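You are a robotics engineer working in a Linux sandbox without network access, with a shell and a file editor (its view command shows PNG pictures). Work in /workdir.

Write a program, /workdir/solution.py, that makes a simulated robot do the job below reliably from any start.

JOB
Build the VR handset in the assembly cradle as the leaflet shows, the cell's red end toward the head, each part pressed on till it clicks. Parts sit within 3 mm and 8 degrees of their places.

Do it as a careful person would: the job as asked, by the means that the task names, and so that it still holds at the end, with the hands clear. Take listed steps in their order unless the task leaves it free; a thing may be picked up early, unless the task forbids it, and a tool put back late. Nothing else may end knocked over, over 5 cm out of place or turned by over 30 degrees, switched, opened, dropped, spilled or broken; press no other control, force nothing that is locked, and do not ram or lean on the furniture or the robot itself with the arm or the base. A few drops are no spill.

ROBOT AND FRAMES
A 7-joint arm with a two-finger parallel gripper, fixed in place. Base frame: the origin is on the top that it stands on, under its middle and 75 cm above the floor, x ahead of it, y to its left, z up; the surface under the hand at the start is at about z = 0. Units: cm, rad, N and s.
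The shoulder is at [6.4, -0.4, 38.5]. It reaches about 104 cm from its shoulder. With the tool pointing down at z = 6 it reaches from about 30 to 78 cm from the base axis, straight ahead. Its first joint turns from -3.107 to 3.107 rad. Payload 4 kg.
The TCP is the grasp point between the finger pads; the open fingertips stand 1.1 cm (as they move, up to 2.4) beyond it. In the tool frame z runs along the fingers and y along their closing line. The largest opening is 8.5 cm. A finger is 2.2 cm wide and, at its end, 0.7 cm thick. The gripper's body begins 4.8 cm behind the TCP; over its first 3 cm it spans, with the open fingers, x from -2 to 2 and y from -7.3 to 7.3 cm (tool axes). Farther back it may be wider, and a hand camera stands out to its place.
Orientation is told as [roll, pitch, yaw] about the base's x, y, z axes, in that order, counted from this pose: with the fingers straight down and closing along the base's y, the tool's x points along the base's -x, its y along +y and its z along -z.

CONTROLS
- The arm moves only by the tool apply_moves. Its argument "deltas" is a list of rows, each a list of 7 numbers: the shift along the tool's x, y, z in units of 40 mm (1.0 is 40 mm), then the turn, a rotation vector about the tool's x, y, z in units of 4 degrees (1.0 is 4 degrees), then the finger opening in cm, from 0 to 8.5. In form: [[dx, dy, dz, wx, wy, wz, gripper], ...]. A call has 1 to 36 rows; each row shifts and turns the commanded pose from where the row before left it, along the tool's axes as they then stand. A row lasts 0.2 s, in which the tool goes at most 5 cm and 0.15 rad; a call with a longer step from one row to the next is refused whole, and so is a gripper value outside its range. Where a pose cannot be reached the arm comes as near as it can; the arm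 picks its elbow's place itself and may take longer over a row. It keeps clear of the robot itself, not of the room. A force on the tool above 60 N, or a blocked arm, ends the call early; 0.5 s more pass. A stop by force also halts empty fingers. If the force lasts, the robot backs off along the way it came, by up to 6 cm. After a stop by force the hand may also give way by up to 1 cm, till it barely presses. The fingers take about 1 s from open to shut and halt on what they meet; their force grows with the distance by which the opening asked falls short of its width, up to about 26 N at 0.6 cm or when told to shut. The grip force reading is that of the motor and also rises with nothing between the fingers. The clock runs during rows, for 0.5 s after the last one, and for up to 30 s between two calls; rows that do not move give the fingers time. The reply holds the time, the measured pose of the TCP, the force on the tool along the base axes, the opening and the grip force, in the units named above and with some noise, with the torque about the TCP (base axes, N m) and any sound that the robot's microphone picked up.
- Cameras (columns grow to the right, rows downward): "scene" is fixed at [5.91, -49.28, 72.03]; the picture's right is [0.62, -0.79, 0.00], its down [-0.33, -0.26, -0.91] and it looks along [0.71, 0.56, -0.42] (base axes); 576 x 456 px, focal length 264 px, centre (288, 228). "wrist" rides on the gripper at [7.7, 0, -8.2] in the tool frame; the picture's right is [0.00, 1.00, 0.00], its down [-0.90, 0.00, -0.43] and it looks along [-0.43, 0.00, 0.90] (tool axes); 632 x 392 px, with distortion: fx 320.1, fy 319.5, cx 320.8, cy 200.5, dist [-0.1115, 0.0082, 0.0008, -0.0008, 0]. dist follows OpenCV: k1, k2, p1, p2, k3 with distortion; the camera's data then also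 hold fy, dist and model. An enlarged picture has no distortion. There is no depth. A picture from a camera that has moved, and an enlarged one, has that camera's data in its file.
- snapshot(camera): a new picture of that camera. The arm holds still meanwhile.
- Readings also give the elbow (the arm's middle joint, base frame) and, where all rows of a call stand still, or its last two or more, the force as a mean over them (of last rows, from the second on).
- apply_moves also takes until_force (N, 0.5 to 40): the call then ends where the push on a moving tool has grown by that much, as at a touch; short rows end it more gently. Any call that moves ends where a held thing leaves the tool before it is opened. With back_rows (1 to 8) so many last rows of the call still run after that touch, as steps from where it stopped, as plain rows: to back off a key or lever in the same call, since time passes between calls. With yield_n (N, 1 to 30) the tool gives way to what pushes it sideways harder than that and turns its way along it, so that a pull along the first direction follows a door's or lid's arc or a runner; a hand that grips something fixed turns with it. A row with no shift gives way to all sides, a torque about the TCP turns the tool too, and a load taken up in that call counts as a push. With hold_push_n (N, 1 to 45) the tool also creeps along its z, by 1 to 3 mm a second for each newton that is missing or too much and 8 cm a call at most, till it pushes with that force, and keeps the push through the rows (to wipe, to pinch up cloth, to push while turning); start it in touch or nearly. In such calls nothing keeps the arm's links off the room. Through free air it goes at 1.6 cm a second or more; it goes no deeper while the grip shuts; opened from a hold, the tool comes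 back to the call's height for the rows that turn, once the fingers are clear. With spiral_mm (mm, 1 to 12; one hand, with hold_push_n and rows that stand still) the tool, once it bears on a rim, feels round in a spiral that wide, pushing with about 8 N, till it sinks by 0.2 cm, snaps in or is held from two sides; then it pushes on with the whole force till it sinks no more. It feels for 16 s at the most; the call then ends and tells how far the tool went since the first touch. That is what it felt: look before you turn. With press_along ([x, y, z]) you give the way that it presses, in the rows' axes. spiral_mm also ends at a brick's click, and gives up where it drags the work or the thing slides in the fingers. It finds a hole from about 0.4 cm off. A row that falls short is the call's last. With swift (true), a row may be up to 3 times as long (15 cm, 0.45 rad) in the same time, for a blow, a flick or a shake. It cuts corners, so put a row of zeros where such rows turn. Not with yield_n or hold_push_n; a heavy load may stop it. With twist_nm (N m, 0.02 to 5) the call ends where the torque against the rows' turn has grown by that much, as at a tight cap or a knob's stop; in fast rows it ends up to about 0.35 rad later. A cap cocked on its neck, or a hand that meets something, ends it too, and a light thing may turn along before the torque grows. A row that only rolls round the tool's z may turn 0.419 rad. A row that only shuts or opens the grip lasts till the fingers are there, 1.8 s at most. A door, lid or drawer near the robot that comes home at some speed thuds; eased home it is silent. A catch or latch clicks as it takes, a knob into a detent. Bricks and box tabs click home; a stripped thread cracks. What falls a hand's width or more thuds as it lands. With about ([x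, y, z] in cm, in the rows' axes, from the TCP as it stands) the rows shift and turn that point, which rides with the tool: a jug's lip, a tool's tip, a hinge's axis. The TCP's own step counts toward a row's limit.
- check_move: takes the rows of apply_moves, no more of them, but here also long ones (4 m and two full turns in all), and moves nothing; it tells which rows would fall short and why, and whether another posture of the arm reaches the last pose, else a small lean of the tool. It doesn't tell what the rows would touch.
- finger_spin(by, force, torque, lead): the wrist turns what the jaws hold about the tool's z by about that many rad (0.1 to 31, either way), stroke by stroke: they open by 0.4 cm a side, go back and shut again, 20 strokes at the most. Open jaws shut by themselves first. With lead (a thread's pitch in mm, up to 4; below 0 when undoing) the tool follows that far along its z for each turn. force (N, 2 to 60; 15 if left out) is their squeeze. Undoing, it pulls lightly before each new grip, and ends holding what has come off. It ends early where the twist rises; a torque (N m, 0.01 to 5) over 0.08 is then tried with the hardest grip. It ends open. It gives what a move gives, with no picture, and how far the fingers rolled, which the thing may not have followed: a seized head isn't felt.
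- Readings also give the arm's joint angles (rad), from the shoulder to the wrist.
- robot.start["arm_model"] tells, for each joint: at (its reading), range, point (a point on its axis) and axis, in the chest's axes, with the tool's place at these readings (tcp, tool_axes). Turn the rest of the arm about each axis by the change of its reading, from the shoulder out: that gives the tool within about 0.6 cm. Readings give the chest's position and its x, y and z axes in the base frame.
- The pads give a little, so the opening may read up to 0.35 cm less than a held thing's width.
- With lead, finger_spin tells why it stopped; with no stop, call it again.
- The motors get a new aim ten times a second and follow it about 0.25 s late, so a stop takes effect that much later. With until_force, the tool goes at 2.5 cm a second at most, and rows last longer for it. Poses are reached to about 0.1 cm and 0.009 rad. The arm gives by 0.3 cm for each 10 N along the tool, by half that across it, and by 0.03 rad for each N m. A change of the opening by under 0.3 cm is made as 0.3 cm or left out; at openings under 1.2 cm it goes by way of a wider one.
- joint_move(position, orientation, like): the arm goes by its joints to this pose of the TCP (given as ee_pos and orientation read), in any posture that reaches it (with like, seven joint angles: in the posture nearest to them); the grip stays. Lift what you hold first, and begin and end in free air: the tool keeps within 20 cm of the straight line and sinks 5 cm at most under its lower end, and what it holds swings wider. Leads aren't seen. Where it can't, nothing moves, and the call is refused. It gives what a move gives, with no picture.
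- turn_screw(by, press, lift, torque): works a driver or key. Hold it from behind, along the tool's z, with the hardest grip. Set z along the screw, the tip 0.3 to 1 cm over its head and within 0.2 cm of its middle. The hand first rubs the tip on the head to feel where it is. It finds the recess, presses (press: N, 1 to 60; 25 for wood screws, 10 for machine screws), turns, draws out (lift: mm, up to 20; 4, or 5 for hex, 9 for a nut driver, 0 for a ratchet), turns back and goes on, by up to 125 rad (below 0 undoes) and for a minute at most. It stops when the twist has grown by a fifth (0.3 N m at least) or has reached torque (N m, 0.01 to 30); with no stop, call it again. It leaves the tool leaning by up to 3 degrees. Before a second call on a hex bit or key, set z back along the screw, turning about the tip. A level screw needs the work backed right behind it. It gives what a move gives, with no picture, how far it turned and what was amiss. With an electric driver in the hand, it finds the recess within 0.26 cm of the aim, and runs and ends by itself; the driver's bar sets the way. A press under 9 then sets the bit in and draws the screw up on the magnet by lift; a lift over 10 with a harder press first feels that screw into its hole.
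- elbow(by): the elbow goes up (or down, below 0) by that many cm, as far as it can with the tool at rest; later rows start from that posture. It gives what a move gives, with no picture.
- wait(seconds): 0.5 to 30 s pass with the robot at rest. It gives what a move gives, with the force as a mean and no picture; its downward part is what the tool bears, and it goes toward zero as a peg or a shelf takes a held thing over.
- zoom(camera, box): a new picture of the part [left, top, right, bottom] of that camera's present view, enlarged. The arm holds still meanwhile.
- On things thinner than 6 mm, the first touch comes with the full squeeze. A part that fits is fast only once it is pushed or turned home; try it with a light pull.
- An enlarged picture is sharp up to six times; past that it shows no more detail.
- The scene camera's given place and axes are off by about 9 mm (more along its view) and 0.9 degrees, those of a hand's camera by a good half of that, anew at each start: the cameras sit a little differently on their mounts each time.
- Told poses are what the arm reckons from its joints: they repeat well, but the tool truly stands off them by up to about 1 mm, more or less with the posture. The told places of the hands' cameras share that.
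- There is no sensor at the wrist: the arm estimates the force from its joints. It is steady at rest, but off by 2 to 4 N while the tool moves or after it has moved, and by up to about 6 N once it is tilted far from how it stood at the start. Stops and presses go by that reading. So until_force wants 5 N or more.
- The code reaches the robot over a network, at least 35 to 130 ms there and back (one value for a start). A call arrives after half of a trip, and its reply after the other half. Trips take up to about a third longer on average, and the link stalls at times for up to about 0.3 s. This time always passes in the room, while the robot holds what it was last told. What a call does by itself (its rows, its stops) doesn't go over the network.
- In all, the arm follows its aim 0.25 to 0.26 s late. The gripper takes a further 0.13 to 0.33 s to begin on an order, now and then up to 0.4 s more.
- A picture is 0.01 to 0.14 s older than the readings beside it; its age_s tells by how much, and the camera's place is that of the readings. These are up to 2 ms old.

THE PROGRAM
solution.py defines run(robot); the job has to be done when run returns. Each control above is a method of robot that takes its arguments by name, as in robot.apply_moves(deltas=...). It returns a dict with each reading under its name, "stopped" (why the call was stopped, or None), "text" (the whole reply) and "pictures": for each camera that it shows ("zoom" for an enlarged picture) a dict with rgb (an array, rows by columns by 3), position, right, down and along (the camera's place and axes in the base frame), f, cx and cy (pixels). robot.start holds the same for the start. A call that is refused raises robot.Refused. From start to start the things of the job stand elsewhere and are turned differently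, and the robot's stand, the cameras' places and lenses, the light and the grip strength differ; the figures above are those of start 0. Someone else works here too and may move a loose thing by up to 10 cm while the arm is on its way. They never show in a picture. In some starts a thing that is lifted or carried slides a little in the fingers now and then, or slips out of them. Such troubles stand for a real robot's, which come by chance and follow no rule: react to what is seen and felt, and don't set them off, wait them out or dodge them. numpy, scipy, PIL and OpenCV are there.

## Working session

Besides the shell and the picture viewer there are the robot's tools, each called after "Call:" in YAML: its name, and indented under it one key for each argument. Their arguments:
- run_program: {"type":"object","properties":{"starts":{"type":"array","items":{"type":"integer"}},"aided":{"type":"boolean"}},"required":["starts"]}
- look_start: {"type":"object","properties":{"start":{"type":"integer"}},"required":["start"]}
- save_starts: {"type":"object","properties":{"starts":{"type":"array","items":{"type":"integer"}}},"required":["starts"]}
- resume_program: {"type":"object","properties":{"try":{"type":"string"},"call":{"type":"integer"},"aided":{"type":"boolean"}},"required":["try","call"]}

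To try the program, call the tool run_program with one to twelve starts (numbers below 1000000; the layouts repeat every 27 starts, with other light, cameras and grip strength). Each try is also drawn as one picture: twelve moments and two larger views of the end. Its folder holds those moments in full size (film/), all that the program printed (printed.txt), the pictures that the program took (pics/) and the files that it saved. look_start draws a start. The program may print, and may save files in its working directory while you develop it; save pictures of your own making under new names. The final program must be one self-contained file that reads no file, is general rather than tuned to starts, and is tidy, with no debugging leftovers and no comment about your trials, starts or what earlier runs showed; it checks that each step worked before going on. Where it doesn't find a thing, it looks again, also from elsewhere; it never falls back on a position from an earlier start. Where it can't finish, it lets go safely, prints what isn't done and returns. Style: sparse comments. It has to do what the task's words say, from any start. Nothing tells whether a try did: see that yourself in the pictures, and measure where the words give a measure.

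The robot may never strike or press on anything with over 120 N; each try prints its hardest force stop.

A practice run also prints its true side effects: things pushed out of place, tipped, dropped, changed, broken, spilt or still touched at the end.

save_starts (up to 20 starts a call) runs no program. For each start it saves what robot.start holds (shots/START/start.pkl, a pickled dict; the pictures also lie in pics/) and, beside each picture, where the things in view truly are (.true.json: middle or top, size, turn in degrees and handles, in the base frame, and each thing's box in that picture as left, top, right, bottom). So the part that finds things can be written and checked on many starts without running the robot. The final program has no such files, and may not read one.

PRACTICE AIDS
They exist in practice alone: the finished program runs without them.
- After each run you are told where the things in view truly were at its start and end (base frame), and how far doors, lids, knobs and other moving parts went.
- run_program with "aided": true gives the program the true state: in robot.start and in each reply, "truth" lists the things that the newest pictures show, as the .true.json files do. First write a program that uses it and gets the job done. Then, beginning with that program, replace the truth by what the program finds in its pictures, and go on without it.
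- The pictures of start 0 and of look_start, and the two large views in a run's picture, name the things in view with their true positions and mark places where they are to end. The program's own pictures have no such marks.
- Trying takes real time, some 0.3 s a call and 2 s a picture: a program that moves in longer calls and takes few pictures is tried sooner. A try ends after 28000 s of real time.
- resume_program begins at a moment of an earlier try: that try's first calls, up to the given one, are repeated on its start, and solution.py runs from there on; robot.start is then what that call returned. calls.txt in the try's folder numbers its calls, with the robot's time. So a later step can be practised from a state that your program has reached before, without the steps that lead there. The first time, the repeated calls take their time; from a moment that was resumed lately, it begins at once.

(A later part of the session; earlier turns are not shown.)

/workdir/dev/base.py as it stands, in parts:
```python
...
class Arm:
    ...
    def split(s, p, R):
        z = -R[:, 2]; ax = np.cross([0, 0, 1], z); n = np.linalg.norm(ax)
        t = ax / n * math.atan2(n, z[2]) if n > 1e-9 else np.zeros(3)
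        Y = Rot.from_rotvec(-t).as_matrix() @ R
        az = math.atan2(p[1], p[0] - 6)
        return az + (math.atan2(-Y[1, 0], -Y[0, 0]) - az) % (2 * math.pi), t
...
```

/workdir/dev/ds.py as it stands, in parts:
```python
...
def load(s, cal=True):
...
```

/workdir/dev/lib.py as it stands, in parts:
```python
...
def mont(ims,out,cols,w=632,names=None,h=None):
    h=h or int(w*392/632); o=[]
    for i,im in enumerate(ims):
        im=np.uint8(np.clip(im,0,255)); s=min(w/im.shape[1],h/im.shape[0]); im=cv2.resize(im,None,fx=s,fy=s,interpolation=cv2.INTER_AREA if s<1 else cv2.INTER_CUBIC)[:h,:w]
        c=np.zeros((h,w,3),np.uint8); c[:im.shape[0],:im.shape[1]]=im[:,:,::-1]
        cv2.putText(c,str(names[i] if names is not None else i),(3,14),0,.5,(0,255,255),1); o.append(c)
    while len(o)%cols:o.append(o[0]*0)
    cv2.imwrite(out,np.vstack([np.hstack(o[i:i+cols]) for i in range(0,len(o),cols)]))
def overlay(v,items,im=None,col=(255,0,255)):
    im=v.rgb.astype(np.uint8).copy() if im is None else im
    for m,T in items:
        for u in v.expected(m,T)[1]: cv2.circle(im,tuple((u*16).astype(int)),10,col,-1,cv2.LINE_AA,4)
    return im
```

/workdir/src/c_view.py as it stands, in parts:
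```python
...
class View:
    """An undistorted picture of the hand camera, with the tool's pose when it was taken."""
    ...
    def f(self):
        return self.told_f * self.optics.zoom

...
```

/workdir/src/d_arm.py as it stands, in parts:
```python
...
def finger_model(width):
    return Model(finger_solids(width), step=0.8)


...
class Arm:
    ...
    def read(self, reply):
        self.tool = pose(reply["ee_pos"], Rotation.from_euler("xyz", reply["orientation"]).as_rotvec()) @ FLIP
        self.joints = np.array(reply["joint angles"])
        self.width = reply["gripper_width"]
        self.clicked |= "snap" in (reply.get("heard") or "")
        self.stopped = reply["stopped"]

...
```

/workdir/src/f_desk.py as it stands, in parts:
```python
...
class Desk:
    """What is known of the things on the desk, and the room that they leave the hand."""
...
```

```bash
cd /workdir && cat src/h_job.py dev/z_debug.py
```

```text
# ---------------------------------------------------------------- the job

class Defeat(Exception):
    """The job can't be finished."""


class Builder:
    def __init__(self, robot):
        self.arm = Arm(robot)
        self.camera = Camera(self.arm)
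        self.desk = Desk()
        self.planner = Planner(self.arm, self.desk)
        self.load = None

    def build(self):
        self.survey()
        for part in self.desk.parts:
            for _ in range(14):
                try:
                    self.advance(part)
                except Setback as setback:
                    print(f"{part.name}: {setback}")
                    self.let_go()
                if part.fitted:
                    print(f"{part.name}: fitted")
                    break
            else:
                raise Defeat(f"the {part.name} would not go in")

    def advance(self, part):
        """Makes one move toward having the part fitted, which may be to clear another out of its way."""
        if not part.sure:
            self.find(part)
        chosen = (self.planner.burdens(part) or [part])[0]
        for _ in range(3):
            if not chosen.sure and not self.inspect(chosen, chosen.middle):
                return
            move = self.planner.move(chosen, fit=chosen is part)
            if not move:
                break
            if not move.blockers:
                self.pick(move)
                return self.fit(move) if move.fits else self.park(move)
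            chosen = min(move.blockers, key=self.desk.parts.index)
        chosen.sure = False
        raise Setback(f"no way to take the {chosen.name}")

    def travel(self, goal, opening=None):
        """Goes there by a free way, with the load or else setting the fingers to the opening."""
        if self.load:
            route = self.planner.route(goal, self.arm.width, self.load.part, self.load.grasp.held)
        else:
            route = self.planner.route(goal, max(opening, self.arm.width))
        try:
            if not route:
                raise Setback("no free way")
            self.arm.grip = 0 if self.load else min(opening, OPEN)
            self.arm.go(*route)
        except Setback:
            self.planner.failed.append(goal)
            raise

    # ------------------------------------------------------------ looking

    def find_cradle(self):
        model = self.desk.cradle.model
        for spin, bearing in itertools.product((0, 1.5, -1.5), (0.26, -0.6, 1.1)):
            self.arm.go(self.arm.cartesian((46, bearing, 44, spin, 0, -0.25 * (not spin))))
            ahead = flat(*self.arm.axis, 0, bearing) @ flat(42)
            view = self.camera.shoot()
            self.camera.desk = np.full(3, np.percentile(view.rgb, 65))
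            for _, T in Ground(view, ahead, (26, 40)).search(model, [np.eye(4)], [2 * pi], 1):
                view = self.camera.shoot(apply(T, 1.3 * model.corners))
                for score, T in Ground(view, T, (14, 8)).search(model, [np.eye(4)], [2 * pi], 1):
                    rating, T = settle(view, model, T)
                    if score > 0.2 and rating > 0.3:
                        self.camera.desk = desk_colour(view, T)
                        return flat(*T[:2, 3], 0, heading(T)), view
        raise Defeat("the cradle is nowhere to be seen")

    def survey(self):
        """Looks over the desk from above all that stands on it, then at the cradle from nearby."""
        arm, camera, desk = self.arm, self.camera, self.desk
        arm.go(raised(arm.aim, 45 - arm.tool[2, 3]))
        cradle, first = self.find_cradle()
        patches, wide, of_cradle = [], [], [first]
        for x, y in ((-27, 8), (-27, -14), (0, -14), (25, -14), (25, 8), (0, 8)):
            station = cradle @ down(x, y - 10, 42, pi / 2)
            station[0, 3] = max(station[0, 3], arm.axis[0] + 12)
            reach, bearing, z, spin, *_ = arm.polar(station)
            arm.go(arm.cartesian((np.clip(reach, 32, 58), bearing, z, np.clip(spin, -2.3, 2.3), 0, 0)))
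            patches.append((camera.shoot(apply(cradle, rect(x - 19, x + 19, y - 14, y + 14, 0))), cradle @ flat(x, y)))
            if y > 0:
                wide.append(camera.shoot())
        desk.cradle.pose = cradle
        for x, y, z, yaw in ((0, -3, 16, 0.5 * pi), (3, -2, 15, 0.85 * pi), (-3, -3, 10, 0.25 * pi)):
            station = arm.polar(cradle @ down(x, y, z, yaw))
            station[3] = np.clip(station[3], -2.3, 2.3)
            arm.go(arm.cartesian(station))
            of_cradle.append(camera.shoot(apply(cradle, 1.1 * desk.cradle.model.corners)))
        desk.cradle.pose = camera.calibrate([*of_cradle, *wide, patches[-1][0]], desk.cradle.model, cradle)
        desk.map_fixtures(wide)
        desk.map_parts([Ground(view, frame, (21, 16), desk.screens()) for view, frame in patches])
        for part in desk.parts:
            if part.pose is not None and not part.sure:
                try:
                    self.inspect(part, part.middle)
                except Setback:
                    self.let_go()

    def look(self, point, radius, earlier=()):
        """A picture of the desk round a point."""
        opening = max(self.arm.grip, 3)
        for tool in itertools.islice(self.planner.vantages(point, radius, [view.eye for view in earlier]), 5):
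            try:
                self.travel(tool, opening)
                return self.camera.shoot(circle(radius, 0) + point)
            except Setback:
                if self.arm.stopped:
                    raise
        return None

    def inspect(self, part, point):
        """Looks closely whether the part lies there, and from a second side unless it plainly stands on the desk."""
        desk, model = self.desk, part.model
        view = self.look(point, model.radius + 2)
        part.pose, part.sure, part.views = None, False, []
        if not view:
            return False
        rating, T = desk.recognise(view, part, point, part.stances[:1])
        if rating < 0.62 or not desk.lies_free(part, T):
            levels = np.arange(0, desk.height_at(point, model.radius) + 0.7, 0.7)
            fits = [desk.recognise(view, part, point, [raised(stance, z)]) for stance in part.stances for z in levels]
            fits = sorted((fit for fit in fits if fit[0] > 0.15), key=lambda fit: -fit[0])[:6]
            if not fits:
                return False
            second = self.look(apply(fits[0][1], model.centre), model.radius + 2, [view])
            views = [view, second] if second else [view]
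            rating, T = desk.triangulate(views, part, [T for _, T in fits])
            part.views = views
        if rating > 0.36 and not desk.is_twin(part, T):
            part.pose, part.sure = part.tidy(T), True
        return part.sure

    def find(self, part):
        """Looks where the part was last, round there, and then all over the desk from two sides."""
        desk = self.desk
        last = desk.cradle.middle if part.pose is None else np.r_[part.middle[:2], 1]
        spots = apply(desk.cradle.pose, [(x, y, 1) for x in range(-40, 41, 20) for y in (-22, -4, 14)])
        spots = [last, *sorted(spots, key=lambda spot: norm(spot - last))]
        seen = [[] for _ in spots]
        for sweep in range(2):
            tried = []
            for spot, earlier in zip(spots, seen):
                view = self.look(spot, 14, earlier)
                if not view:
                    continue
                earlier.append(view)
                ground = Ground(view, flat(*spot, heading(view.tool)), (16, 22), desk.screens())
                for rating, T in desk.sightings([ground], part, part.stances)[:2 + sweep]:
                    point = apply(T, part.model.centre)
                    if rating > (0.24, 0.12)[sweep] and all(norm(point - other) > 1.5 for other in tried):
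                        tried.append(point)
                        if self.inspect(part, point):
                            return
        raise Defeat(f"the {part.name} is nowhere to be seen")

    # ------------------------------------------------------------ handling

    def pick(self, move):
        arm, part, grasp = self.arm, move.part, move.grasp
        self.travel(backed(grasp.tool), move.opening)
        arm.raise_elbow()
        view = self.camera.shoot(apply(part.pose, 1.3 * part.model.corners))
        spread = (0.3, 0.3, 0.02, 0.01, 0.01, 0.1) if part.views else LYING
        rating, T = best_fit([view], part.model, nudged(part.pose, 0.25), part.stiffen(spread), others=self.desk.screens())
        part.sure = rating > 0.36
        if not part.sure:
            raise Setback(f"the {part.name} is not where it was")
        grasp.tool, part.pose = T @ inv(part.pose) @ grasp.tool, T
        if min(self.desk.room(hand_model(round(move.opening, 1)), grasp.tool, [part]).values()) < -0.1:
            raise Setback(f"too little room beside the {part.name}")
        part.sure = False
        self.planner.failed.append(grasp.tool)
        arm.go(backed(grasp.tool))
        if arm.feel(grasp.tool, 7, 0.4) > 0.25:
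            arm.go(backed(grasp.tool))
            raise Setback(f"the fingers met something on the way to the {part.name}")
        arm.set_grip(0)
        if not -0.45 < arm.width - grasp.width < 0.25:
            arm.set_grip(move.opening)
            arm.go(backed(grasp.tool))
            raise Setback(f"the fingers did not close on the {part.name} as they should")
        self.planner.failed.pop()
        self.load = move
        arm.go(backed(grasp.tool), step=1.2)

    def in_hand(self, view):
        """Works out anew how the load sits between the fingers."""
        arm, part, grasp = self.arm, self.load.part, self.load.grasp
        if arm.width < 0.3:
            raise Setback(f"the {part.name} slipped out")
        expected = arm.tool @ grasp.held
        spread = part.stiffen((0.1, 0.1, 0.015, 0.005, 0.02, 0.02))
        rating, T = best_fit([view], part.model, [expected], spread, axes=arm.tool)
        if rating < 0.6 or norm(apply(T, part.model.centre) - apply(expected, part.model.centre)) > 0.15:
            pivot = arm.tool @ flat(z=fingertip(arm.width) - 0.4)
            starts = [pivot @ pose((x, 0, z), (0, pitch, 0)) @ inv(pivot) @ expected
                      for x, z, pitch in itertools.product((0, -0.4, 0.4), (0, 0.5), (0, -0.25, 0.25))]
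            slid = best_fit([view], part.model, starts, part.stiffen((0.3, 0.1, 0.4, 0.01, 0.2, 0.03)), axes=arm.tool)
            if slid[0] > rating + 0.02:
                rating, T = slid
        if rating < 0.33:
            raise Setback(f"the {part.name} sits askew in the fingers")
        grasp.held = inv(arm.tool) @ T

    def lower(self, target):
        """Sets the load down at this pose and draws the fingers away."""
        arm, part = self.arm, self.load.part
        tool = target @ inv(self.load.grasp.held)
        tool = raised(tool, max(0.12 - lowest(hand_model(round(arm.width, 1)), tool), -0.1))
        arm.go(raised(tool, 1.5), step=1.5)
        arm.feel(tool)
        part.pose, self.load = arm.tool @ self.load.grasp.held, None
        arm.set_grip(arm.width + 1.2)
        arm.go(backed(arm.aim), step=1.2)

    def park(self, move):
        part = move.part
        self.travel(raised(move.target @ inv(move.grasp.held), HOVER))
        self.in_hand(self.camera.shoot(apply(self.arm.tool @ move.grasp.held, 1.4 * part.model.corners)))
        if tilt(move.target @ inv(move.grasp.held) @ FLIP) > 1.15:
            raise Setback(f"the {part.name} turned in the fingers")
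        self.lower(move.target)
        view = self.camera.shoot(circle(part.model.radius + 1.5, 0) + part.middle)
        rating, T = best_fit([view], part.model, nudged(move.target, 0.3), part.stiffen(LYING))
        part.views = []
        if rating > 0.5:
            part.pose, part.sure = part.tidy(T), True

    def align(self, move, assembly):
        """Sees the load and its seat in one picture. Returns the seat's pose."""
        arm, part, cradle = self.arm, move.part, self.desk.cradle.pose
        hanging = arm.tool @ move.grasp.held
        around = circle(max(part.model.radius, 3.2), 0) + move.target[:3, 3]
        view = self.camera.shoot(np.vstack([apply(hanging, 1.2 * part.model.corners), around]))
        self.in_hand(view)
        others = [(part.model, arm.tool @ move.grasp.held, 0.05)]
        rating, seen = best_fit([view], assembly, [cradle], (0.1, 0.1, 0.005, 0.001, 0.001, 0.005), (0.2, 0.12, 0.08, 0.06), others)
        if rating < 0.2:
            seen = cradle
        return seen @ inv(cradle) @ move.target

    def fit(self, move):
        arm, part, grasp = self.arm, move.part, move.grasp
        assembly = self.desk.assembly()
        self.travel(raised(move.target @ inv(grasp.held), HOVER))
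        arm.clicked = False
        for attempt in range(3):
            seat = self.align(move, assembly)
            tool = raised(seat, 0.75 * part.rolls) @ inv(grasp.held)
            room = self.desk.room(hand_model(round(grasp.width + 0.7, 1)), tool, [part])
            if tilt(tool @ FLIP) > 0.36 or min(room.values()) < -0.2:
                raise Setback(f"the {part.name} slid too far in the fingers")
            arm.go(raised(tool, HOVER - 0.4))
            if part.rolls:
                if arm.feel(tool) < 0.3:
                    break
            elif arm.feel(raised(tool, -0.3)) < 0.3 + ENTRY:
                self.press(tool, part.click)
                break
            arm.go(raised(tool, HOVER), step=1)
        else:
            raise Setback(f"the {part.name} does not enter its seat")
        part.pose, self.load = seat, None
        arm.set_grip(grasp.width + 0.7)
        arm.go(backed(tool), step=1)
        if part.click and not arm.clicked:
            self.press_from_above(part, seat)
        self.check_seated(part, seat, assembly)
        part.fitted = True

    def press(self, tool, click):
        """Pushes on in small steps until the part clicks, or the fingers pass the depth at which it should."""
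        arm = self.arm
        start = arm.aim
        for depth in np.arange(0.6 * click / STIFFNESS, (click + 14) / STIFFNESS, 0.15) if click else ():
            if arm.clicked or arm.tool[2, 3] < tool[2, 3] - 0.25 or not arm.send([raised(start, -depth)] * 2):
                break
        arm.send([raised(arm.aim, arm.tool[2, 3] - arm.aim[2, 3])] * 2)

    def press_from_above(self, part, seat):
        """Presses a part that lies in its seat home with the fingertips."""
        arm = self.arm
        tool, opening = self.planner.pressing(part, seat)
        self.travel(raised(tool, 2.2), arm.grip)
        arm.set_grip(opening)
        left = arm.feel(raised(tool, -0.3)) - 0.3
        if left < ENTRY + 0.45 * part.rolls:
            self.press(tool, part.click + 3)
        arm.go(raised(tool, 2.2), step=1)
        arm.set_grip(max(opening, 3))
        if not arm.clicked:
            raise Setback(f"the {part.name} did not click")

    def check_seated(self, part, seat, assembly):
        view = self.camera.shoot(apply(seat, 1.5 * part.model.corners))
        others = [(assembly, self.desk.cradle.pose, 0.02)]
        rating, T = best_fit([view], part.model, [seat], part.stiffen((0.2, 0.2, 0.05, 0.02, 0.02, 0.05)), others=others)
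        miss = twist(inv(seat) @ T)
        if not self.arm.clicked and (rating < 0.4 or norm(miss[:3]) > 0.25 or norm(miss[3:]) > 0.06):
            raise Setback(f"the {part.name} is not in its seat")

    def let_go(self):
        """Frees the hand after a setback: what it still holds is set down where there is room."""
        arm = self.arm
        if self.load:
            part, grasp = self.load.part, self.load.grasp
            arm.set_grip(0)
            part.pose, part.sure = grounded(part.model, arm.tool @ grasp.held), False
            try:
                if arm.width > 0.3:
                    target = self.planner.parking(part, grasp.held, arm.width, self.planner.free_spots(part))[1]
                    if target is not None:
                        self.travel(raised(target @ inv(grasp.held), HOVER))
                    self.lower(part.pose if target is None else target)
            except Setback:
                arm.feel(raised(arm.aim, -lowest(part.model, arm.tool @ grasp.held)))
                part.pose = grounded(part.model, arm.tool @ grasp.held)
                arm.set_grip(arm.width + 1)
            self.load = None
        if min(self.desk.room(hand_model(round(arm.width, 1)), arm.aim).values()) < 0.3:
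            arm.send(arm.way(arm.aim, backed(arm.aim), 1.2))

    def stand_clear(self):
        self.let_go()
        if self.desk.cradle.pose is not None:
            self.look(self.desk.cradle.middle, 10)


def run(robot):
    builder = Builder(robot)
    try:
        builder.build()
        print("The handset is built.")
    except (Defeat, Setback, robot.Refused) as reason:
        left = ", ".join(part.name for part in builder.desk.parts if not part.fitted)
        print(f"Stopped, as {reason}. Not fitted: {left}.")
    builder.stand_clear()


# ---- development only
import pickle, sys, time as _time
np.set_printoptions(suppress=True, precision=2, linewidth=200)
_LOG = []; _B = []
def _wrap(cls, name, after):
    f = getattr(cls, name) if cls else globals()[name]
    def g(*a, **k):
        r = f(*a, **k); after(r, sys._getframe(1).f_code.co_name, *a, **k); return r
    setattr(cls, name, g) if cls else globals().__setitem__(name, g)
def _p(*a): print(f"  {getattr(_B[0].arm, 't', 0):.0f}", *a, file=_F, flush=True)
def _T(T): return "None" if T is None else f"{T[:3,3]} y{math.degrees(heading(T)):.1f} t{math.degrees(tilt(T)):.1f}"
def _name(m): return next((t.name for t in (_B[0].desk.cradle, _B[0].desk.rest, *_B[0].desk.fixtures, *_B[0].desk.parts) if t.model is m), "assembly")
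def _read(r, c, arm, reply): arm.t = reply["time"]; arm.reply = reply
def _shoot(v, c, cam, *a):
    v.n = len(_LOG); v.fits = []
    _LOG.append(dict(tag=c, jpg=cv2.imencode(".jpg", np.uint8(v.rgb), [1, 96])[1], f=v.told_f, cx=v.middle[0] + .5, cy=v.middle[1] + .5, tool=v.tool, width=cam.arm.width, fits=v.fits, t=cam.arm.t))
def _fit(r, c, views, model, starts, *a, **k):
    if c in ("settle",) or c == "recognise" and sys._getframe(3).f_code.co_name == "sightings": return
    for v in views: v.fits.append((_name(model), *r))
    _p(c, f"#{views[-1].n}", _name(model), f"{r[0]:.2f}", _T(r[1]), *(["d", twist(inv(starts[0]) @ r[1]) * [1, 1, 1, 57, 57, 57]] if c in ("pick", "in_hand", "align", "check_seated", "park") else []))
def _F_(arm): return f"z{arm.tool[2,3]:.2f} F{arm.reply['wrist_force']} w{arm.width} g{arm.reply['gripper_force']} {'CLICK' if arm.clicked else ''}"
_wrap(Arm, "read", _read); _wrap(Camera, "shoot", _shoot); _wrap(None, "best_fit", _fit)
_wrap(Arm, "feel", lambda r, c, arm, *a: _p(c, f"feel left {r:.2f}", _F_(arm)))
_wrap(Arm, "send", lambda r, c, arm, *a, **k: (c in ("press", "set_grip") or arm.reply.get("heard") or "out of reach" in arm.reply["text"] or arm.stopped and c != "feel") and _p(c, _F_(arm), arm.reply.get("heard") or "", arm.stopped or "", "OUTOFREACH" * ("out of reach" in arm.reply["text"])))
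_wrap(Builder, "travel", lambda r, c, b, *a: _p(c, "at", b.arm.polar(b.arm.tool), "j", b.arm.joints))
_wrap(Desk, "sightings", lambda r, c, d, g, t, s: _p("sight", t.name, [f"{x:.2f} {T[:2,3]}" for x, T in r[:3]]))
_wrap(Planner, "move", lambda m, c, *a, **k: _p("MOVE", m and f"{m.part.name} fits={m.fits} cost {m.cost:.1f} open {m.opening:.1f} blockers {[b.name for b in m.blockers]} held {twist(FLIP @ m.grasp.held)}"))
_wrap(Camera, "calibrate", lambda r, c, cam, *a: _p("cal", _T(r), twist(inv(cam.told) @ cam.mount) * [1, 1, 1, 57, 57, 57], round(cam.zoom, 4)))
_init = Builder.__init__
def _i(self, robot): _B.append(self); _init(self, robot)
Builder.__init__ = _i
_run = run; _print = print
def print(*a, **k):
    _print(*a, **k)
    if "file" not in k: _p("***", *a)
def run(robot):
    global _F
    _F = open("trace.txt", "w")
    try: _run(robot)
    finally:
        c = _B[0].camera
        pickle.dump((_LOG, c.told, c.mount, c.zoom, c.desk, _B[0].desk.cradle.pose), open("dbg.pkl", "wb")); _print("cpu", round(_time.process_time()))
```

```bash
cd /workdir && ls runs/022* && grep -n "thumb cap\|cell\|cover" runs/022_start55/trace.txt | head -3; sed -n '/MOVE thumb cap/,$p' runs/022_start55/trace.txt | cut -c1-170; cat dev/lib.py
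```

```text
calls.txt
dbg.pkl
film
film.png
pics
printed.txt
solution.py
trace.txt
7:  32 sight battery cover ['0.95 [71.04 -3.81]', '0.95 [71.04 -3.81]', '0.95 [71.04 -3.81]']
10:  32 sight cell ['0.85 [41.47  4.99]', '0.82 [41.52  4.92]', '0.82 [41.52  4.92]']
14:  32 sight thumb cap ['0.82 [53.85 20.27]', '0.33 [18.26 23.56]', '0.21 [45.68  9.94]']
  209 MOVE thumb cap fits=True cost 0.5 open 3.3 blockers [] held [-0.2   0.   -3.21 -0.08  0.08 -1.57]
  213 pick at [51.79  0.39  6.77 -1.96  0.09 -0.04] j [ 0.44  0.92  0.17  1.65 -0.42  0.58 -1.55]
  213 pick #32 thumb cap 0.63 [53.87 20.28  0.01] y0.7 t0.0 d [ 0.02  0.    0.01 -0.   -0.   -0.  ]
  217 pick feel left 0.08 z3.20 F[-0.3, 0.2, 0.3] w3.26 g0.1 CLICK
  218 set_grip z3.18 F[-0.2, -0.1, 0.0] w1.5 g27.6 CLICK   
  223 fit at [40.99  0.33 10.03 -0.34  0.03  0.1 ] j [ 0.19  0.78 -0.18  1.88  0.17  0.59 -0.47]
  223 in_hand #33 thumb cap 0.43 [44.49 13.39  6.83] y89.9 t0.1 d [-0.04  0.11  0.01 -0.1   0.    0.  ]
  223 in_hand #33 thumb cap 0.55 [44.28 13.45  7.07] y89.9 t25.8 d [ 0.03  0.31  0.25 25.64  0.01 -0.  ]
  223 align #33 assembly 0.74 [50.23 13.52  0.  ] y0.1 t0.0 d [ 0.03  0.06  0.    0.    0.04 -0.07]
  227 fit feel left 1.17 z7.58 F[-1.7, -0.9, 2.7] w1.77 g27.9 
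  229 in_hand #34 thumb cap 0.42 [44.55 13.57  6.84] y89.9 t0.1 d [ 0.03  0.02 -0.01 -0.04 -0.01  0.  ]
  229 in_hand #34 thumb cap 0.68 [44.91 13.54  6.81] y89.9 t26.8 d [ -0.    -0.33  -0.04 -26.73   0.06  -0.02]
  229 align #34 assembly 0.78 [50.24 13.52  0.  ] y0.0 t0.0 d [ 0.04  0.07  0.   -0.    0.02 -0.12]
  234 fit feel left 0.49 z7.18 F[-0.8, 0.4, 1.8] w1.77 g28.2 
  235 press z7.16 F[-1.9, 0.2, 7.2] w1.77 g27.6    
  236 press z7.14 F[-1.7, 0.7, 9.2] w1.77 g27.6    
  237 press z7.04 F[-3.3, 1.0, 12.3] w1.77 g28.0 CLICK snap  
  238 press z7.05 F[-1.6, 0.5, 3.1] w1.77 g27.6 CLICK   
  239 set_grip z7.04 F[-0.5, -0.3, 0.2] w2.52 g0.0 CLICK   
  240 check_seated #35 thumb cap 0.68 [44.6  13.53  3.89] y90.0 t0.1 d [ 0.01 -0.01  0.04 -0.06 -0.04 -0.  ]
  240 *** thumb cap: fitted
  240 MOVE cell fits=True cost 0.1 open 2.9 blockers [] held [ 0.   -0.   -2.87 -0.    0.   -3.14]
  243 pick at [35.74  0.14  6.47 -0.67 -0.    0.  ] j [ 0.14  0.78  0.01  2.16 -0.02  0.2  -0.65]
  243 pick #36 cell 0.90 [41.48  5.03  0.  ] y-30.6 t0.0 d [-0.    0.04  0.   -0.    0.01 -0.1 ]
  246 pick feel left 0.02 z2.89 F[1.2, 0.7, 1.7] w2.92 g0.1 CLICK
  248 set_grip z2.88 F[1.0, 0.4, 1.5] w1.39 g28.1 CLICK   
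  252 fit at [48.8   0.28  7.25 -0.28  0.01  0.  ] j [ 0.21  0.89 -0.1   1.71  0.14  0.55 -0.39]
  252 in_hand #37 cell 0.80 [52.89 13.51  4.38] y0.3 t0.3 d [ 0.01  0.02  0.    0.   -0.09  0.36]
  252 align #37 assembly 0.79 [50.24 13.48  0.  ] y-0.0 t0.0 d [ 0.04  0.02  0.   -0.   -0.02 -0.18]
  256 fit feel left 0.07 z5.01 F[0.2, 0.2, -0.1] w1.39 g27.6 
  257 set_grip z5.03 F[0.3, 0.0, 0.2] w2.07 g0.0    
  260 press_from_above at [48.8   0.28  7.37 -0.28 -0.   -0.  ] j [ 0.22  0.89 -0.09  1.71  0.14  0.55 -0.39]
  261 set_grip z7.41 F[-1.1, -1.3, 0.6] w0.0 g22.7    
  263 press_from_above feel left 0.77 z5.70 F[-0.5, -0.3, 0.9] w0.0 g22.5 
  264 press z5.61 F[-1.2, 0.7, 5.4] w0.0 g18.1    
  265 press z5.61 F[-1.4, 0.7, 6.9] w0.0 g18.5    
  266 press z5.35 F[-1.5, -0.5, 5.9] w0.0 g17.8 CLICK snap  
  267 press z5.37 F[-1.0, -0.8, 1.7] w0.0 g22.7 CLICK   
  270 set_grip z7.38 F[0.3, 0.0, -0.9] w2.99 g0.0 CLICK   
  270 check_seated #38 cell 0.79 [52.84 13.48  1.44] y-0.3 t0.6 d [-0.15 -0.01 -0.01 -0.    0.57 -0.3 ]
  270 *** cell: fitted
  270 MOVE battery cover fits=True cost 2.0 open 5.1 blockers [] held [ 0.    0.   -2.94  0.    0.   -3.14]
  276 pick at [65.16 -0.06  6.6   2.85  0.    0.  ] j [-0.33  1.3  -0.76  0.95  0.82  1.14  2.46]
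  278 pick #39 battery cover 0.00 [71.57 -3.92 -0.  ] y159.0 t0.0 d [-0.54 -0.07  0.   -0.    0.   -1.28]
  278 *** battery cover: the battery cover is not where it was
  281 look at [65.04 -0.04 30.68  1.61 -0.   -0.  ] j [-0.01  0.92  0.11  0.72 -0.09  1.5   1.65]
  281 sight battery cover ['0.76 [79.85 -4.26]', '0.76 [79.85 -4.26]', '0.76 [79.85 -4.26]']
  285 look at [71.32 -0.14  9.98  1.18  0.27 -0.11] j [-0.24  1.23  0.05  0.76 -0.38  1.1   1.47]
  285 recognise #41 battery cover 0.99 [79.9  -4.25  0.  ] y159.1 t0.0
  285 MOVE battery cover fits=True cost 2.6 open 5.1 blockers [] held [-0.41  0.   -3.1  -0.31  0.   -3.13]
  289 pick at [73.05 -0.05  6.65  2.83 -0.06 -0.19] j [-0.04  1.24 -0.04  0.83  0.14  0.89  2.73]
  289 pick #42 battery cover 0.85 [79.93 -4.31  0.04] y159.2 t0.0 d [-0.05  0.05  0.03  0.    0.04  0.08]
  293 pick feel left 0.11 z3.05 F[0.1, 1.1, 1.5] w5.07 g0.0 CLICK
  295 set_grip z3.10 F[0.9, 1.6, 0.3] w3.6 g27.4 CLICK   
  303 fit at [49.17  0.28  7.96 -0.27  0.05  0.19] j [ 0.55  1.02  0.54  1.48 -0.59  1.01  0.2 ]
  303 in_hand #43 battery cover 0.75 [53.11 13.48  4.85] y0.6 t0.2 d [0.04 0.02 0.01 0.08 0.21 0.21]
  303 align #43 assembly 0.75 [50.23 13.5   0.  ] y0.0 t0.0 d [ 0.02  0.04  0.    0.    0.04 -0.13]
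  306 fit feel left 1.28 z5.96 F[-0.5, 0.7, 0.7] w3.6 g27.6 
  307 in_hand #44 battery cover 0.81 [53.28 13.48  4.95] y0.0 t0.5 d [ 0.02  0.    0.01  0.06 -0.03 -0.  ]
  307 align #44 assembly 0.70 [50.13 13.48  0.  ] y0.2 t0.0 d [-0.07  0.02  0.    0.    0.05 -0.  ]
  311 fit feel left 0.48 z5.14 F[-1.7, 1.2, 0.6] w3.6 g27.9 
  312 press z5.10 F[-3.4, -0.2, 9.7] w3.6 g27.4    
  313 press z5.10 F[-4.2, -0.5, 11.9] w3.6 g28.0    
  314 press z5.05 F[-5.3, -1.1, 16.0] w3.6 g27.7    
  315 press z5.00 F[-4.5, 0.5, 16.2] w3.6 g28.0 CLICK snap  
  316 press z5.01 F[-0.3, 1.6, 1.4] w3.6 g27.8 CLICK   
  318 set_grip z5.00 F[-0.5, 1.4, 0.5] w4.32 g0.1 CLICK   
  319 check_seated #45 battery cover 0.82 [53.08 13.49  1.93] y0.1 t0.1 d [ 0.02 -0.    0.06 -0.06 -0.17 -0.05]
  319 *** battery cover: fitted
  319 *** The handset is built.
  321 look at [44.8   0.31 19.62 -0.3  -0.   -0.  ] j [ 0.72  0.65  0.63  1.82 -0.5   0.84  0.15]
import glob, pickle, time, sys, json
for f in sorted(glob.glob('/workdir/src/[a-z]_*.py')): exec(compile(open(f).read(), f, 'exec'))
np.set_printoptions(suppress=True, precision=2, linewidth=170)
NOM = pose((7.66, 0, -8.18), (0, -math.asin(0.4295), 0)) @ flat(yaw=pi / 2)
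def mont(ims,out,cols,w=632,names=None,h=None):
    h=h or int(w*392/632); o=[]
    for i,im in enumerate(ims):
        im=np.uint8(np.clip(im,0,255)); s=min(w/im.shape[1],h/im.shape[0]); im=cv2.resize(im,None,fx=s,fy=s,interpolation=cv2.INTER_AREA if s<1 else cv2.INTER_CUBIC)[:h,:w]
        c=np.zeros((h,w,3),np.uint8); c[:im.shape[0],:im.shape[1]]=im[:,:,::-1]
        cv2.putText(c,str(names[i] if names is not None else i),(3,14),0,.5,(0,255,255),1); o.append(c)
    while len(o)%cols:o.append(o[0]*0)
    cv2.imwrite(out,np.vstack([np.hstack(o[i:i+cols]) for i in range(0,len(o),cols)]))
def overlay(v,items,im=None,col=(255,0,255)):
    im=v.rgb.astype(np.uint8).copy() if im is None else im
    for m,T in items:
        for u in v.expected(m,T)[1]: cv2.circle(im,tuple((u*16).astype(int)),10,col,-1,cv2.LINE_AA,4)
    return im
```

```bash
cd /workdir && cat > dev/dbg.py <<'EOF'
exec(open('/workdir/dev/lib.py').read())
class Opt: pass
DESK = Desk()
MODELS = {t.name: t.model for t in (DESK.cradle, DESK.rest, *DESK.fixtures, *DESK.parts)}
PARTS = {t.name: t for t in DESK.parts}
def rundir(r):
    g = sorted(glob.glob(f'/workdir/runs/*_start{r}')) if '_' not in str(r) else glob.glob(f'/workdir/runs/{r.split("_")[0]}*_start{r.split("_")[1]}')
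    return g[-1]
def loadrun(r):
    LOG, told, mount, zoom, desk, cradle = pickle.load(open(rundir(r) + '/dbg.pkl', 'rb'))
    o = Opt(); o.told, o.mount, o.zoom, o.desk = told, mount, zoom, desk
    vs = []
    for L in LOG:
        v = View(dict(rgb=cv2.imdecode(L['jpg'], 1), f=L['f'], cx=L['cx'], cy=L['cy']), L['tool'], o)
        v.blockers.append((finger_model(round(L['width'], 1)), L['tool'], 0.08))
        v.tag, v.fits, v.width, v.t = L['tag'], L['fits'], L['width'], L['t']; vs.append(v)
    return vs, o, cradle
if __name__ == '__main__':
    # dbg.py cols width run:n,n,n ...   (n followed by r: raw)
    ims, names = [], []
    for a in sys.argv[3:]:
        r, ns = a.split(':'); vs, o, C = loadrun(r)
        for n in ns.split(','):
            v = vs[int(n.rstrip('r'))]; im = np.uint8(v.rgb).copy()
            if not n.endswith('r'):
                fits = [f for f in v.fits if f[0] in MODELS and f[2] is not None][-2:]
                for (name, rating, T), col in zip(fits[::-1], ((255, 0, 255), (0, 255, 0))):
                    overlay(v, [(MODELS[name], T)], im, col)
            ims.append(im); names.append(f'{r}#{n} {v.tag} t{v.t:.0f}')
    mont(ims, '/workdir/view/a.png', int(sys.argv[1]), int(sys.argv[2]), names)
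EOF
rm -f view/a.png; python3 dev/dbg.py 2 632 55:32,33r,33,34r,34,35
```

```text
(no output)
```

View /workdir/view/a.png

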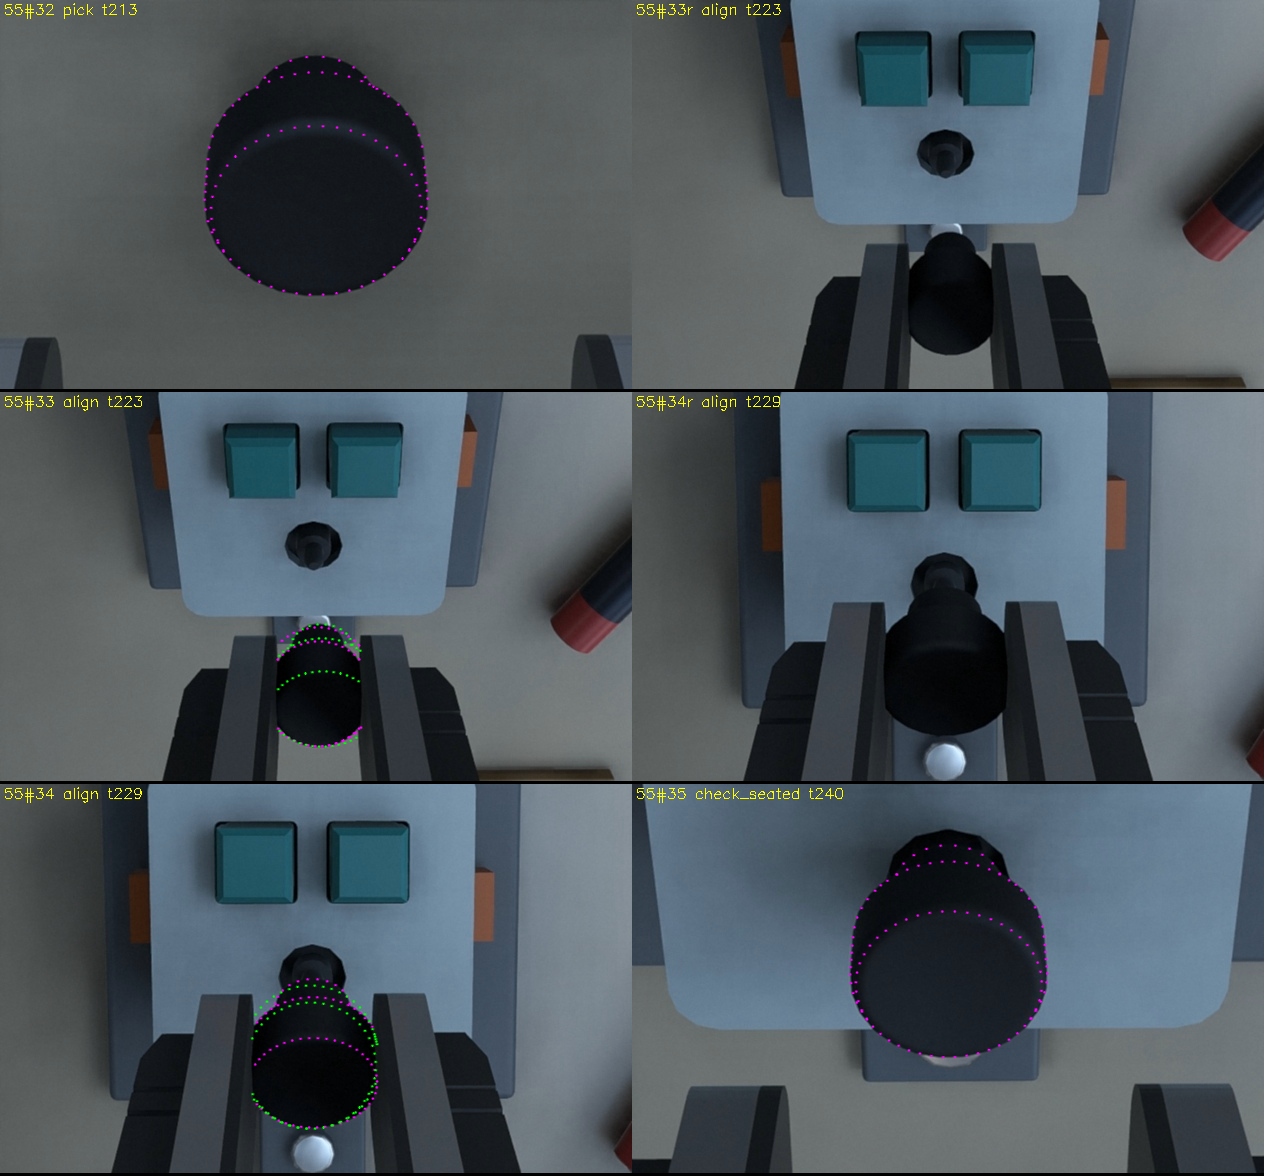

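```bash
cd /workdir && sed -n '/MOVE lower shell/,/MOVE first key/p' runs/022_start55/trace.txt | cut -c1-150; rm -f view/a.png; python3 dev/dbg.py 2 632 55:15,16,18r,18,19,21
```

```text
  32 MOVE lower shell fits=True cost 0.7 open 5.1 blockers [] held [ 0.1   0.   -3.11  0.31 -0.   -3.13]
  53 pick at [72.95  0.23  6.61  0.19  0.04 -0.19] j [ 0.09  1.26 -0.35  0.84  0.37  0.89  0.03]
  53 pick #14 lower shell 0.91 [78.14 16.93  0.  ] y23.6 t0.0 d [-0.09 -0.    0.    0.   -0.    0.08]
  57 pick feel left 0.10 z2.99 F[-0.2, 0.5, 1.6] w5.13 g0.0 
  59 set_grip z3.13 F[-0.8, 1.1, 2.2] w3.6 g27.7    
  63 fit at [45.74  0.3   6.66 -0.3  -0.06 -0.19] j [ 0.37  0.82  0.04  2.02  0.31  0.12 -0.65]
  63 in_hand #15 lower shell 0.76 [50.18 13.48  3.58] y0.2 t0.3 d [-0.03  0.01 -0.01 -0.05 -0.13  0.04]
  63 align #15 cradle 0.32 [50.2  13.48 -0.  ] y0.2 t0.0 d [-0.    0.03  0.   -0.   -0.    0.06]
  67 fit feel left 0.33 z3.70 F[-0.3, 0.3, 2.5] w3.6 g27.9 
  68 press z3.70 F[-0.2, 0.6, 2.3] w3.6 g28.0    
  69 set_grip z3.72 F[0.2, 1.1, 1.6] w4.28 g0.1    
  70 check_seated #16 lower shell 0.87 [50.22 13.46  0.63] y0.2 t0.1 d [ 0.02 -0.02  0.03 -0.01 -0.06 -0.03]
  70 *** lower shell: fitted
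  70 MOVE circuit board fits=True cost 0.9 open 4.2 blockers [] held [ 1.29  0.   -3.01  0.16 -0.   -3.14]
  73 pick at [45.03  0.13  6.71  0.63  0.06 -0.08] j [-0.17  0.88 -0.37  1.92  0.65  0.36  0.09]
  73 pick #17 circuit board 0.70 [50.19  5.58  0.01] y43.7 t0.0 d [ 0.04  0.09  0.01 -0.01 -0.03  0.12]
  77 pick feel left 0.03 z3.12 F[-0.6, -0.1, 1.6] w4.28 g0.1 
  78 set_grip z3.18 F[-1.4, -0.7, 1.3] w2.69 g28.1    
  82 fit at [42.73  0.32  7.97 -0.32 -0.03 -0.09] j [ 0.3   0.78 -0.06  2.02  0.29  0.26 -0.61]
  82 in_hand #18 circuit board 0.36 [45.61 13.48  4.86] y0.2 t0.2 d [ 0.07  0.02  0.01  0.01 -0.15 -0.02]
  82 in_hand #18 circuit board 0.37 [45.6  13.48  4.85] y0.2 t0.3 d [ 0.07  0.02 -0.    0.02 -0.1  -0.02]
  82 align #18 assembly 0.80 [50.21 13.47  0.  ] y0.1 t0.0 d [ 0.01  0.01  0.   -0.    0.01 -0.06]
  87 fit feel left 0.50 z5.11 F[-2.2, -0.3, 1.4] w2.69 g27.5 
  88 press z5.09 F[-3.1, -0.3, 8.9] w2.69 g27.3    
  89 press z5.07 F[-3.3, -0.4, 11.0] w2.69 g28.0    
  90 press z4.99 F[-3.9, -0.9, 13.0] w2.69 g28.3    
  91 press z4.98 F[-4.9, -0.7, 15.5] w2.69 g27.9    
  92 press z4.97 F[-4.8, -1.9, 19.9] w2.69 g28.0    
  93 press z4.95 F[-4.7, -2.1, 20.8] w2.69 g27.8    
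  94 press z5.05 F[0.0, -1.1, 2.1] w2.69 g28.1    
  95 set_grip z4.92 F[-0.5, -1.4, 0.6] w3.4 g0.0    
  100 press_from_above at [41.2   0.33  6.81  1.24  0.   -0.  ] j [ 0.02  0.88 -0.46  1.97  0.83  0.48  0.49]
  101 set_grip z6.89 F[-0.8, -0.6, -0.7] w0.0 g22.7    
  104 press_from_above feel left 0.48 z4.84 F[-2.2, -0.5, 1.6] w0.0 g17.8 
  105 press z4.81 F[-3.2, -0.8, 9.8] w0.0 g17.8    
  106 press z4.77 F[-4.5, -1.2, 14.8] w0.0 g18.6    
  107 press z4.73 F[-3.5, -1.4, 15.5] w0.0 g18.4    
  108 press z4.67 F[-3.9, -1.2, 18.4] w0.0 g17.6 CLICK snap  
  109 press z4.70 F[-1.1, -0.7, 4.0] w0.0 g18.4 CLICK   
  112 set_grip z6.80 F[0.4, 0.1, -2.1] w2.99 g0.0 CLICK   
  112 check_seated #19 circuit board 0.51 [45.48 13.5   1.83] y-0.1 t0.5 d [-0.08  0.04  0.03  0.41  0.27 -0.24]
  112 *** circuit board: fitted
  112 MOVE stick module fits=True cost 1.7 open 3.1 blockers [] held [ 0.    0.   -2.87 -0.   -0.   -1.57]
  117 pick at [26.9   1.1   6.45 -1.2   0.    0.  ] j [ 1.09  0.77 -0.02  2.45 -0.14 -0.07 -1.05]
  117 pick #20 stick module 0.57 [18.07 24.02  0.01] y85.0 t0.0 d [ 0.11  0.11  0.01  0.   -0.01  0.44]
  120 pick feel left 0.09 z2.89 F[1.1, -0.1, 1.0] w2.99 g0.0 CLICK
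  122 set_grip z2.90 F[1.3, -0.2, 1.0] w1.6 g27.8 CLICK   
  127 fit at [40.88  0.33  7.88 -0.34  0.    0.  ] j [ 0.24  0.79 -0.13  1.99  0.26  0.37 -0.58]
  127 in_hand #21 stick module 0.86 [44.57 13.41  5.01] y89.8 t0.1 d [ 0.02  0.05  0.   -0.05 -0.02 -0.11]
  127 align #21 assembly 0.77 [50.16 13.47  0.  ] y-0.1 t0.1 d [-0.04  0.01  0.   -0.    0.05 -0.2 ]
  131 fit feel left 0.46 z5.06 F[0.1, 0.2, 2.1] w1.6 g28.2 
  132 press z5.03 F[-2.5, -0.7, 13.1] w1.6 g27.2    
  133 press z5.02 F[-2.7, -0.8, 15.4] w1.6 g27.3    
  134 press z5.02 F[-2.5, -0.3, 17.2] w1.6 g27.8    
  135 press z4.90 F[-3.1, -1.2, 20.3] w1.6 g28.3 CLICK snap  
  136 press z4.92 F[-0.5, 0.7, 4.7] w1.6 g27.3 CLICK   
  137 set_grip z4.90 F[-0.9, -0.3, 2.3] w2.28 g0.1 CLICK   
  138 check_seated #22 stick module 0.59 [44.55 13.5   2.08] y90.0 t0.3 d [ 0.03 -0.04  0.05  0.23  0.    0.04]
  138 *** stick module: fitted
  138 MOVE first key fits=True cost 0.7 open 2.8 blockers [] held [-0.22  0.   -3.42 -0.16  0.   -3.14]
```

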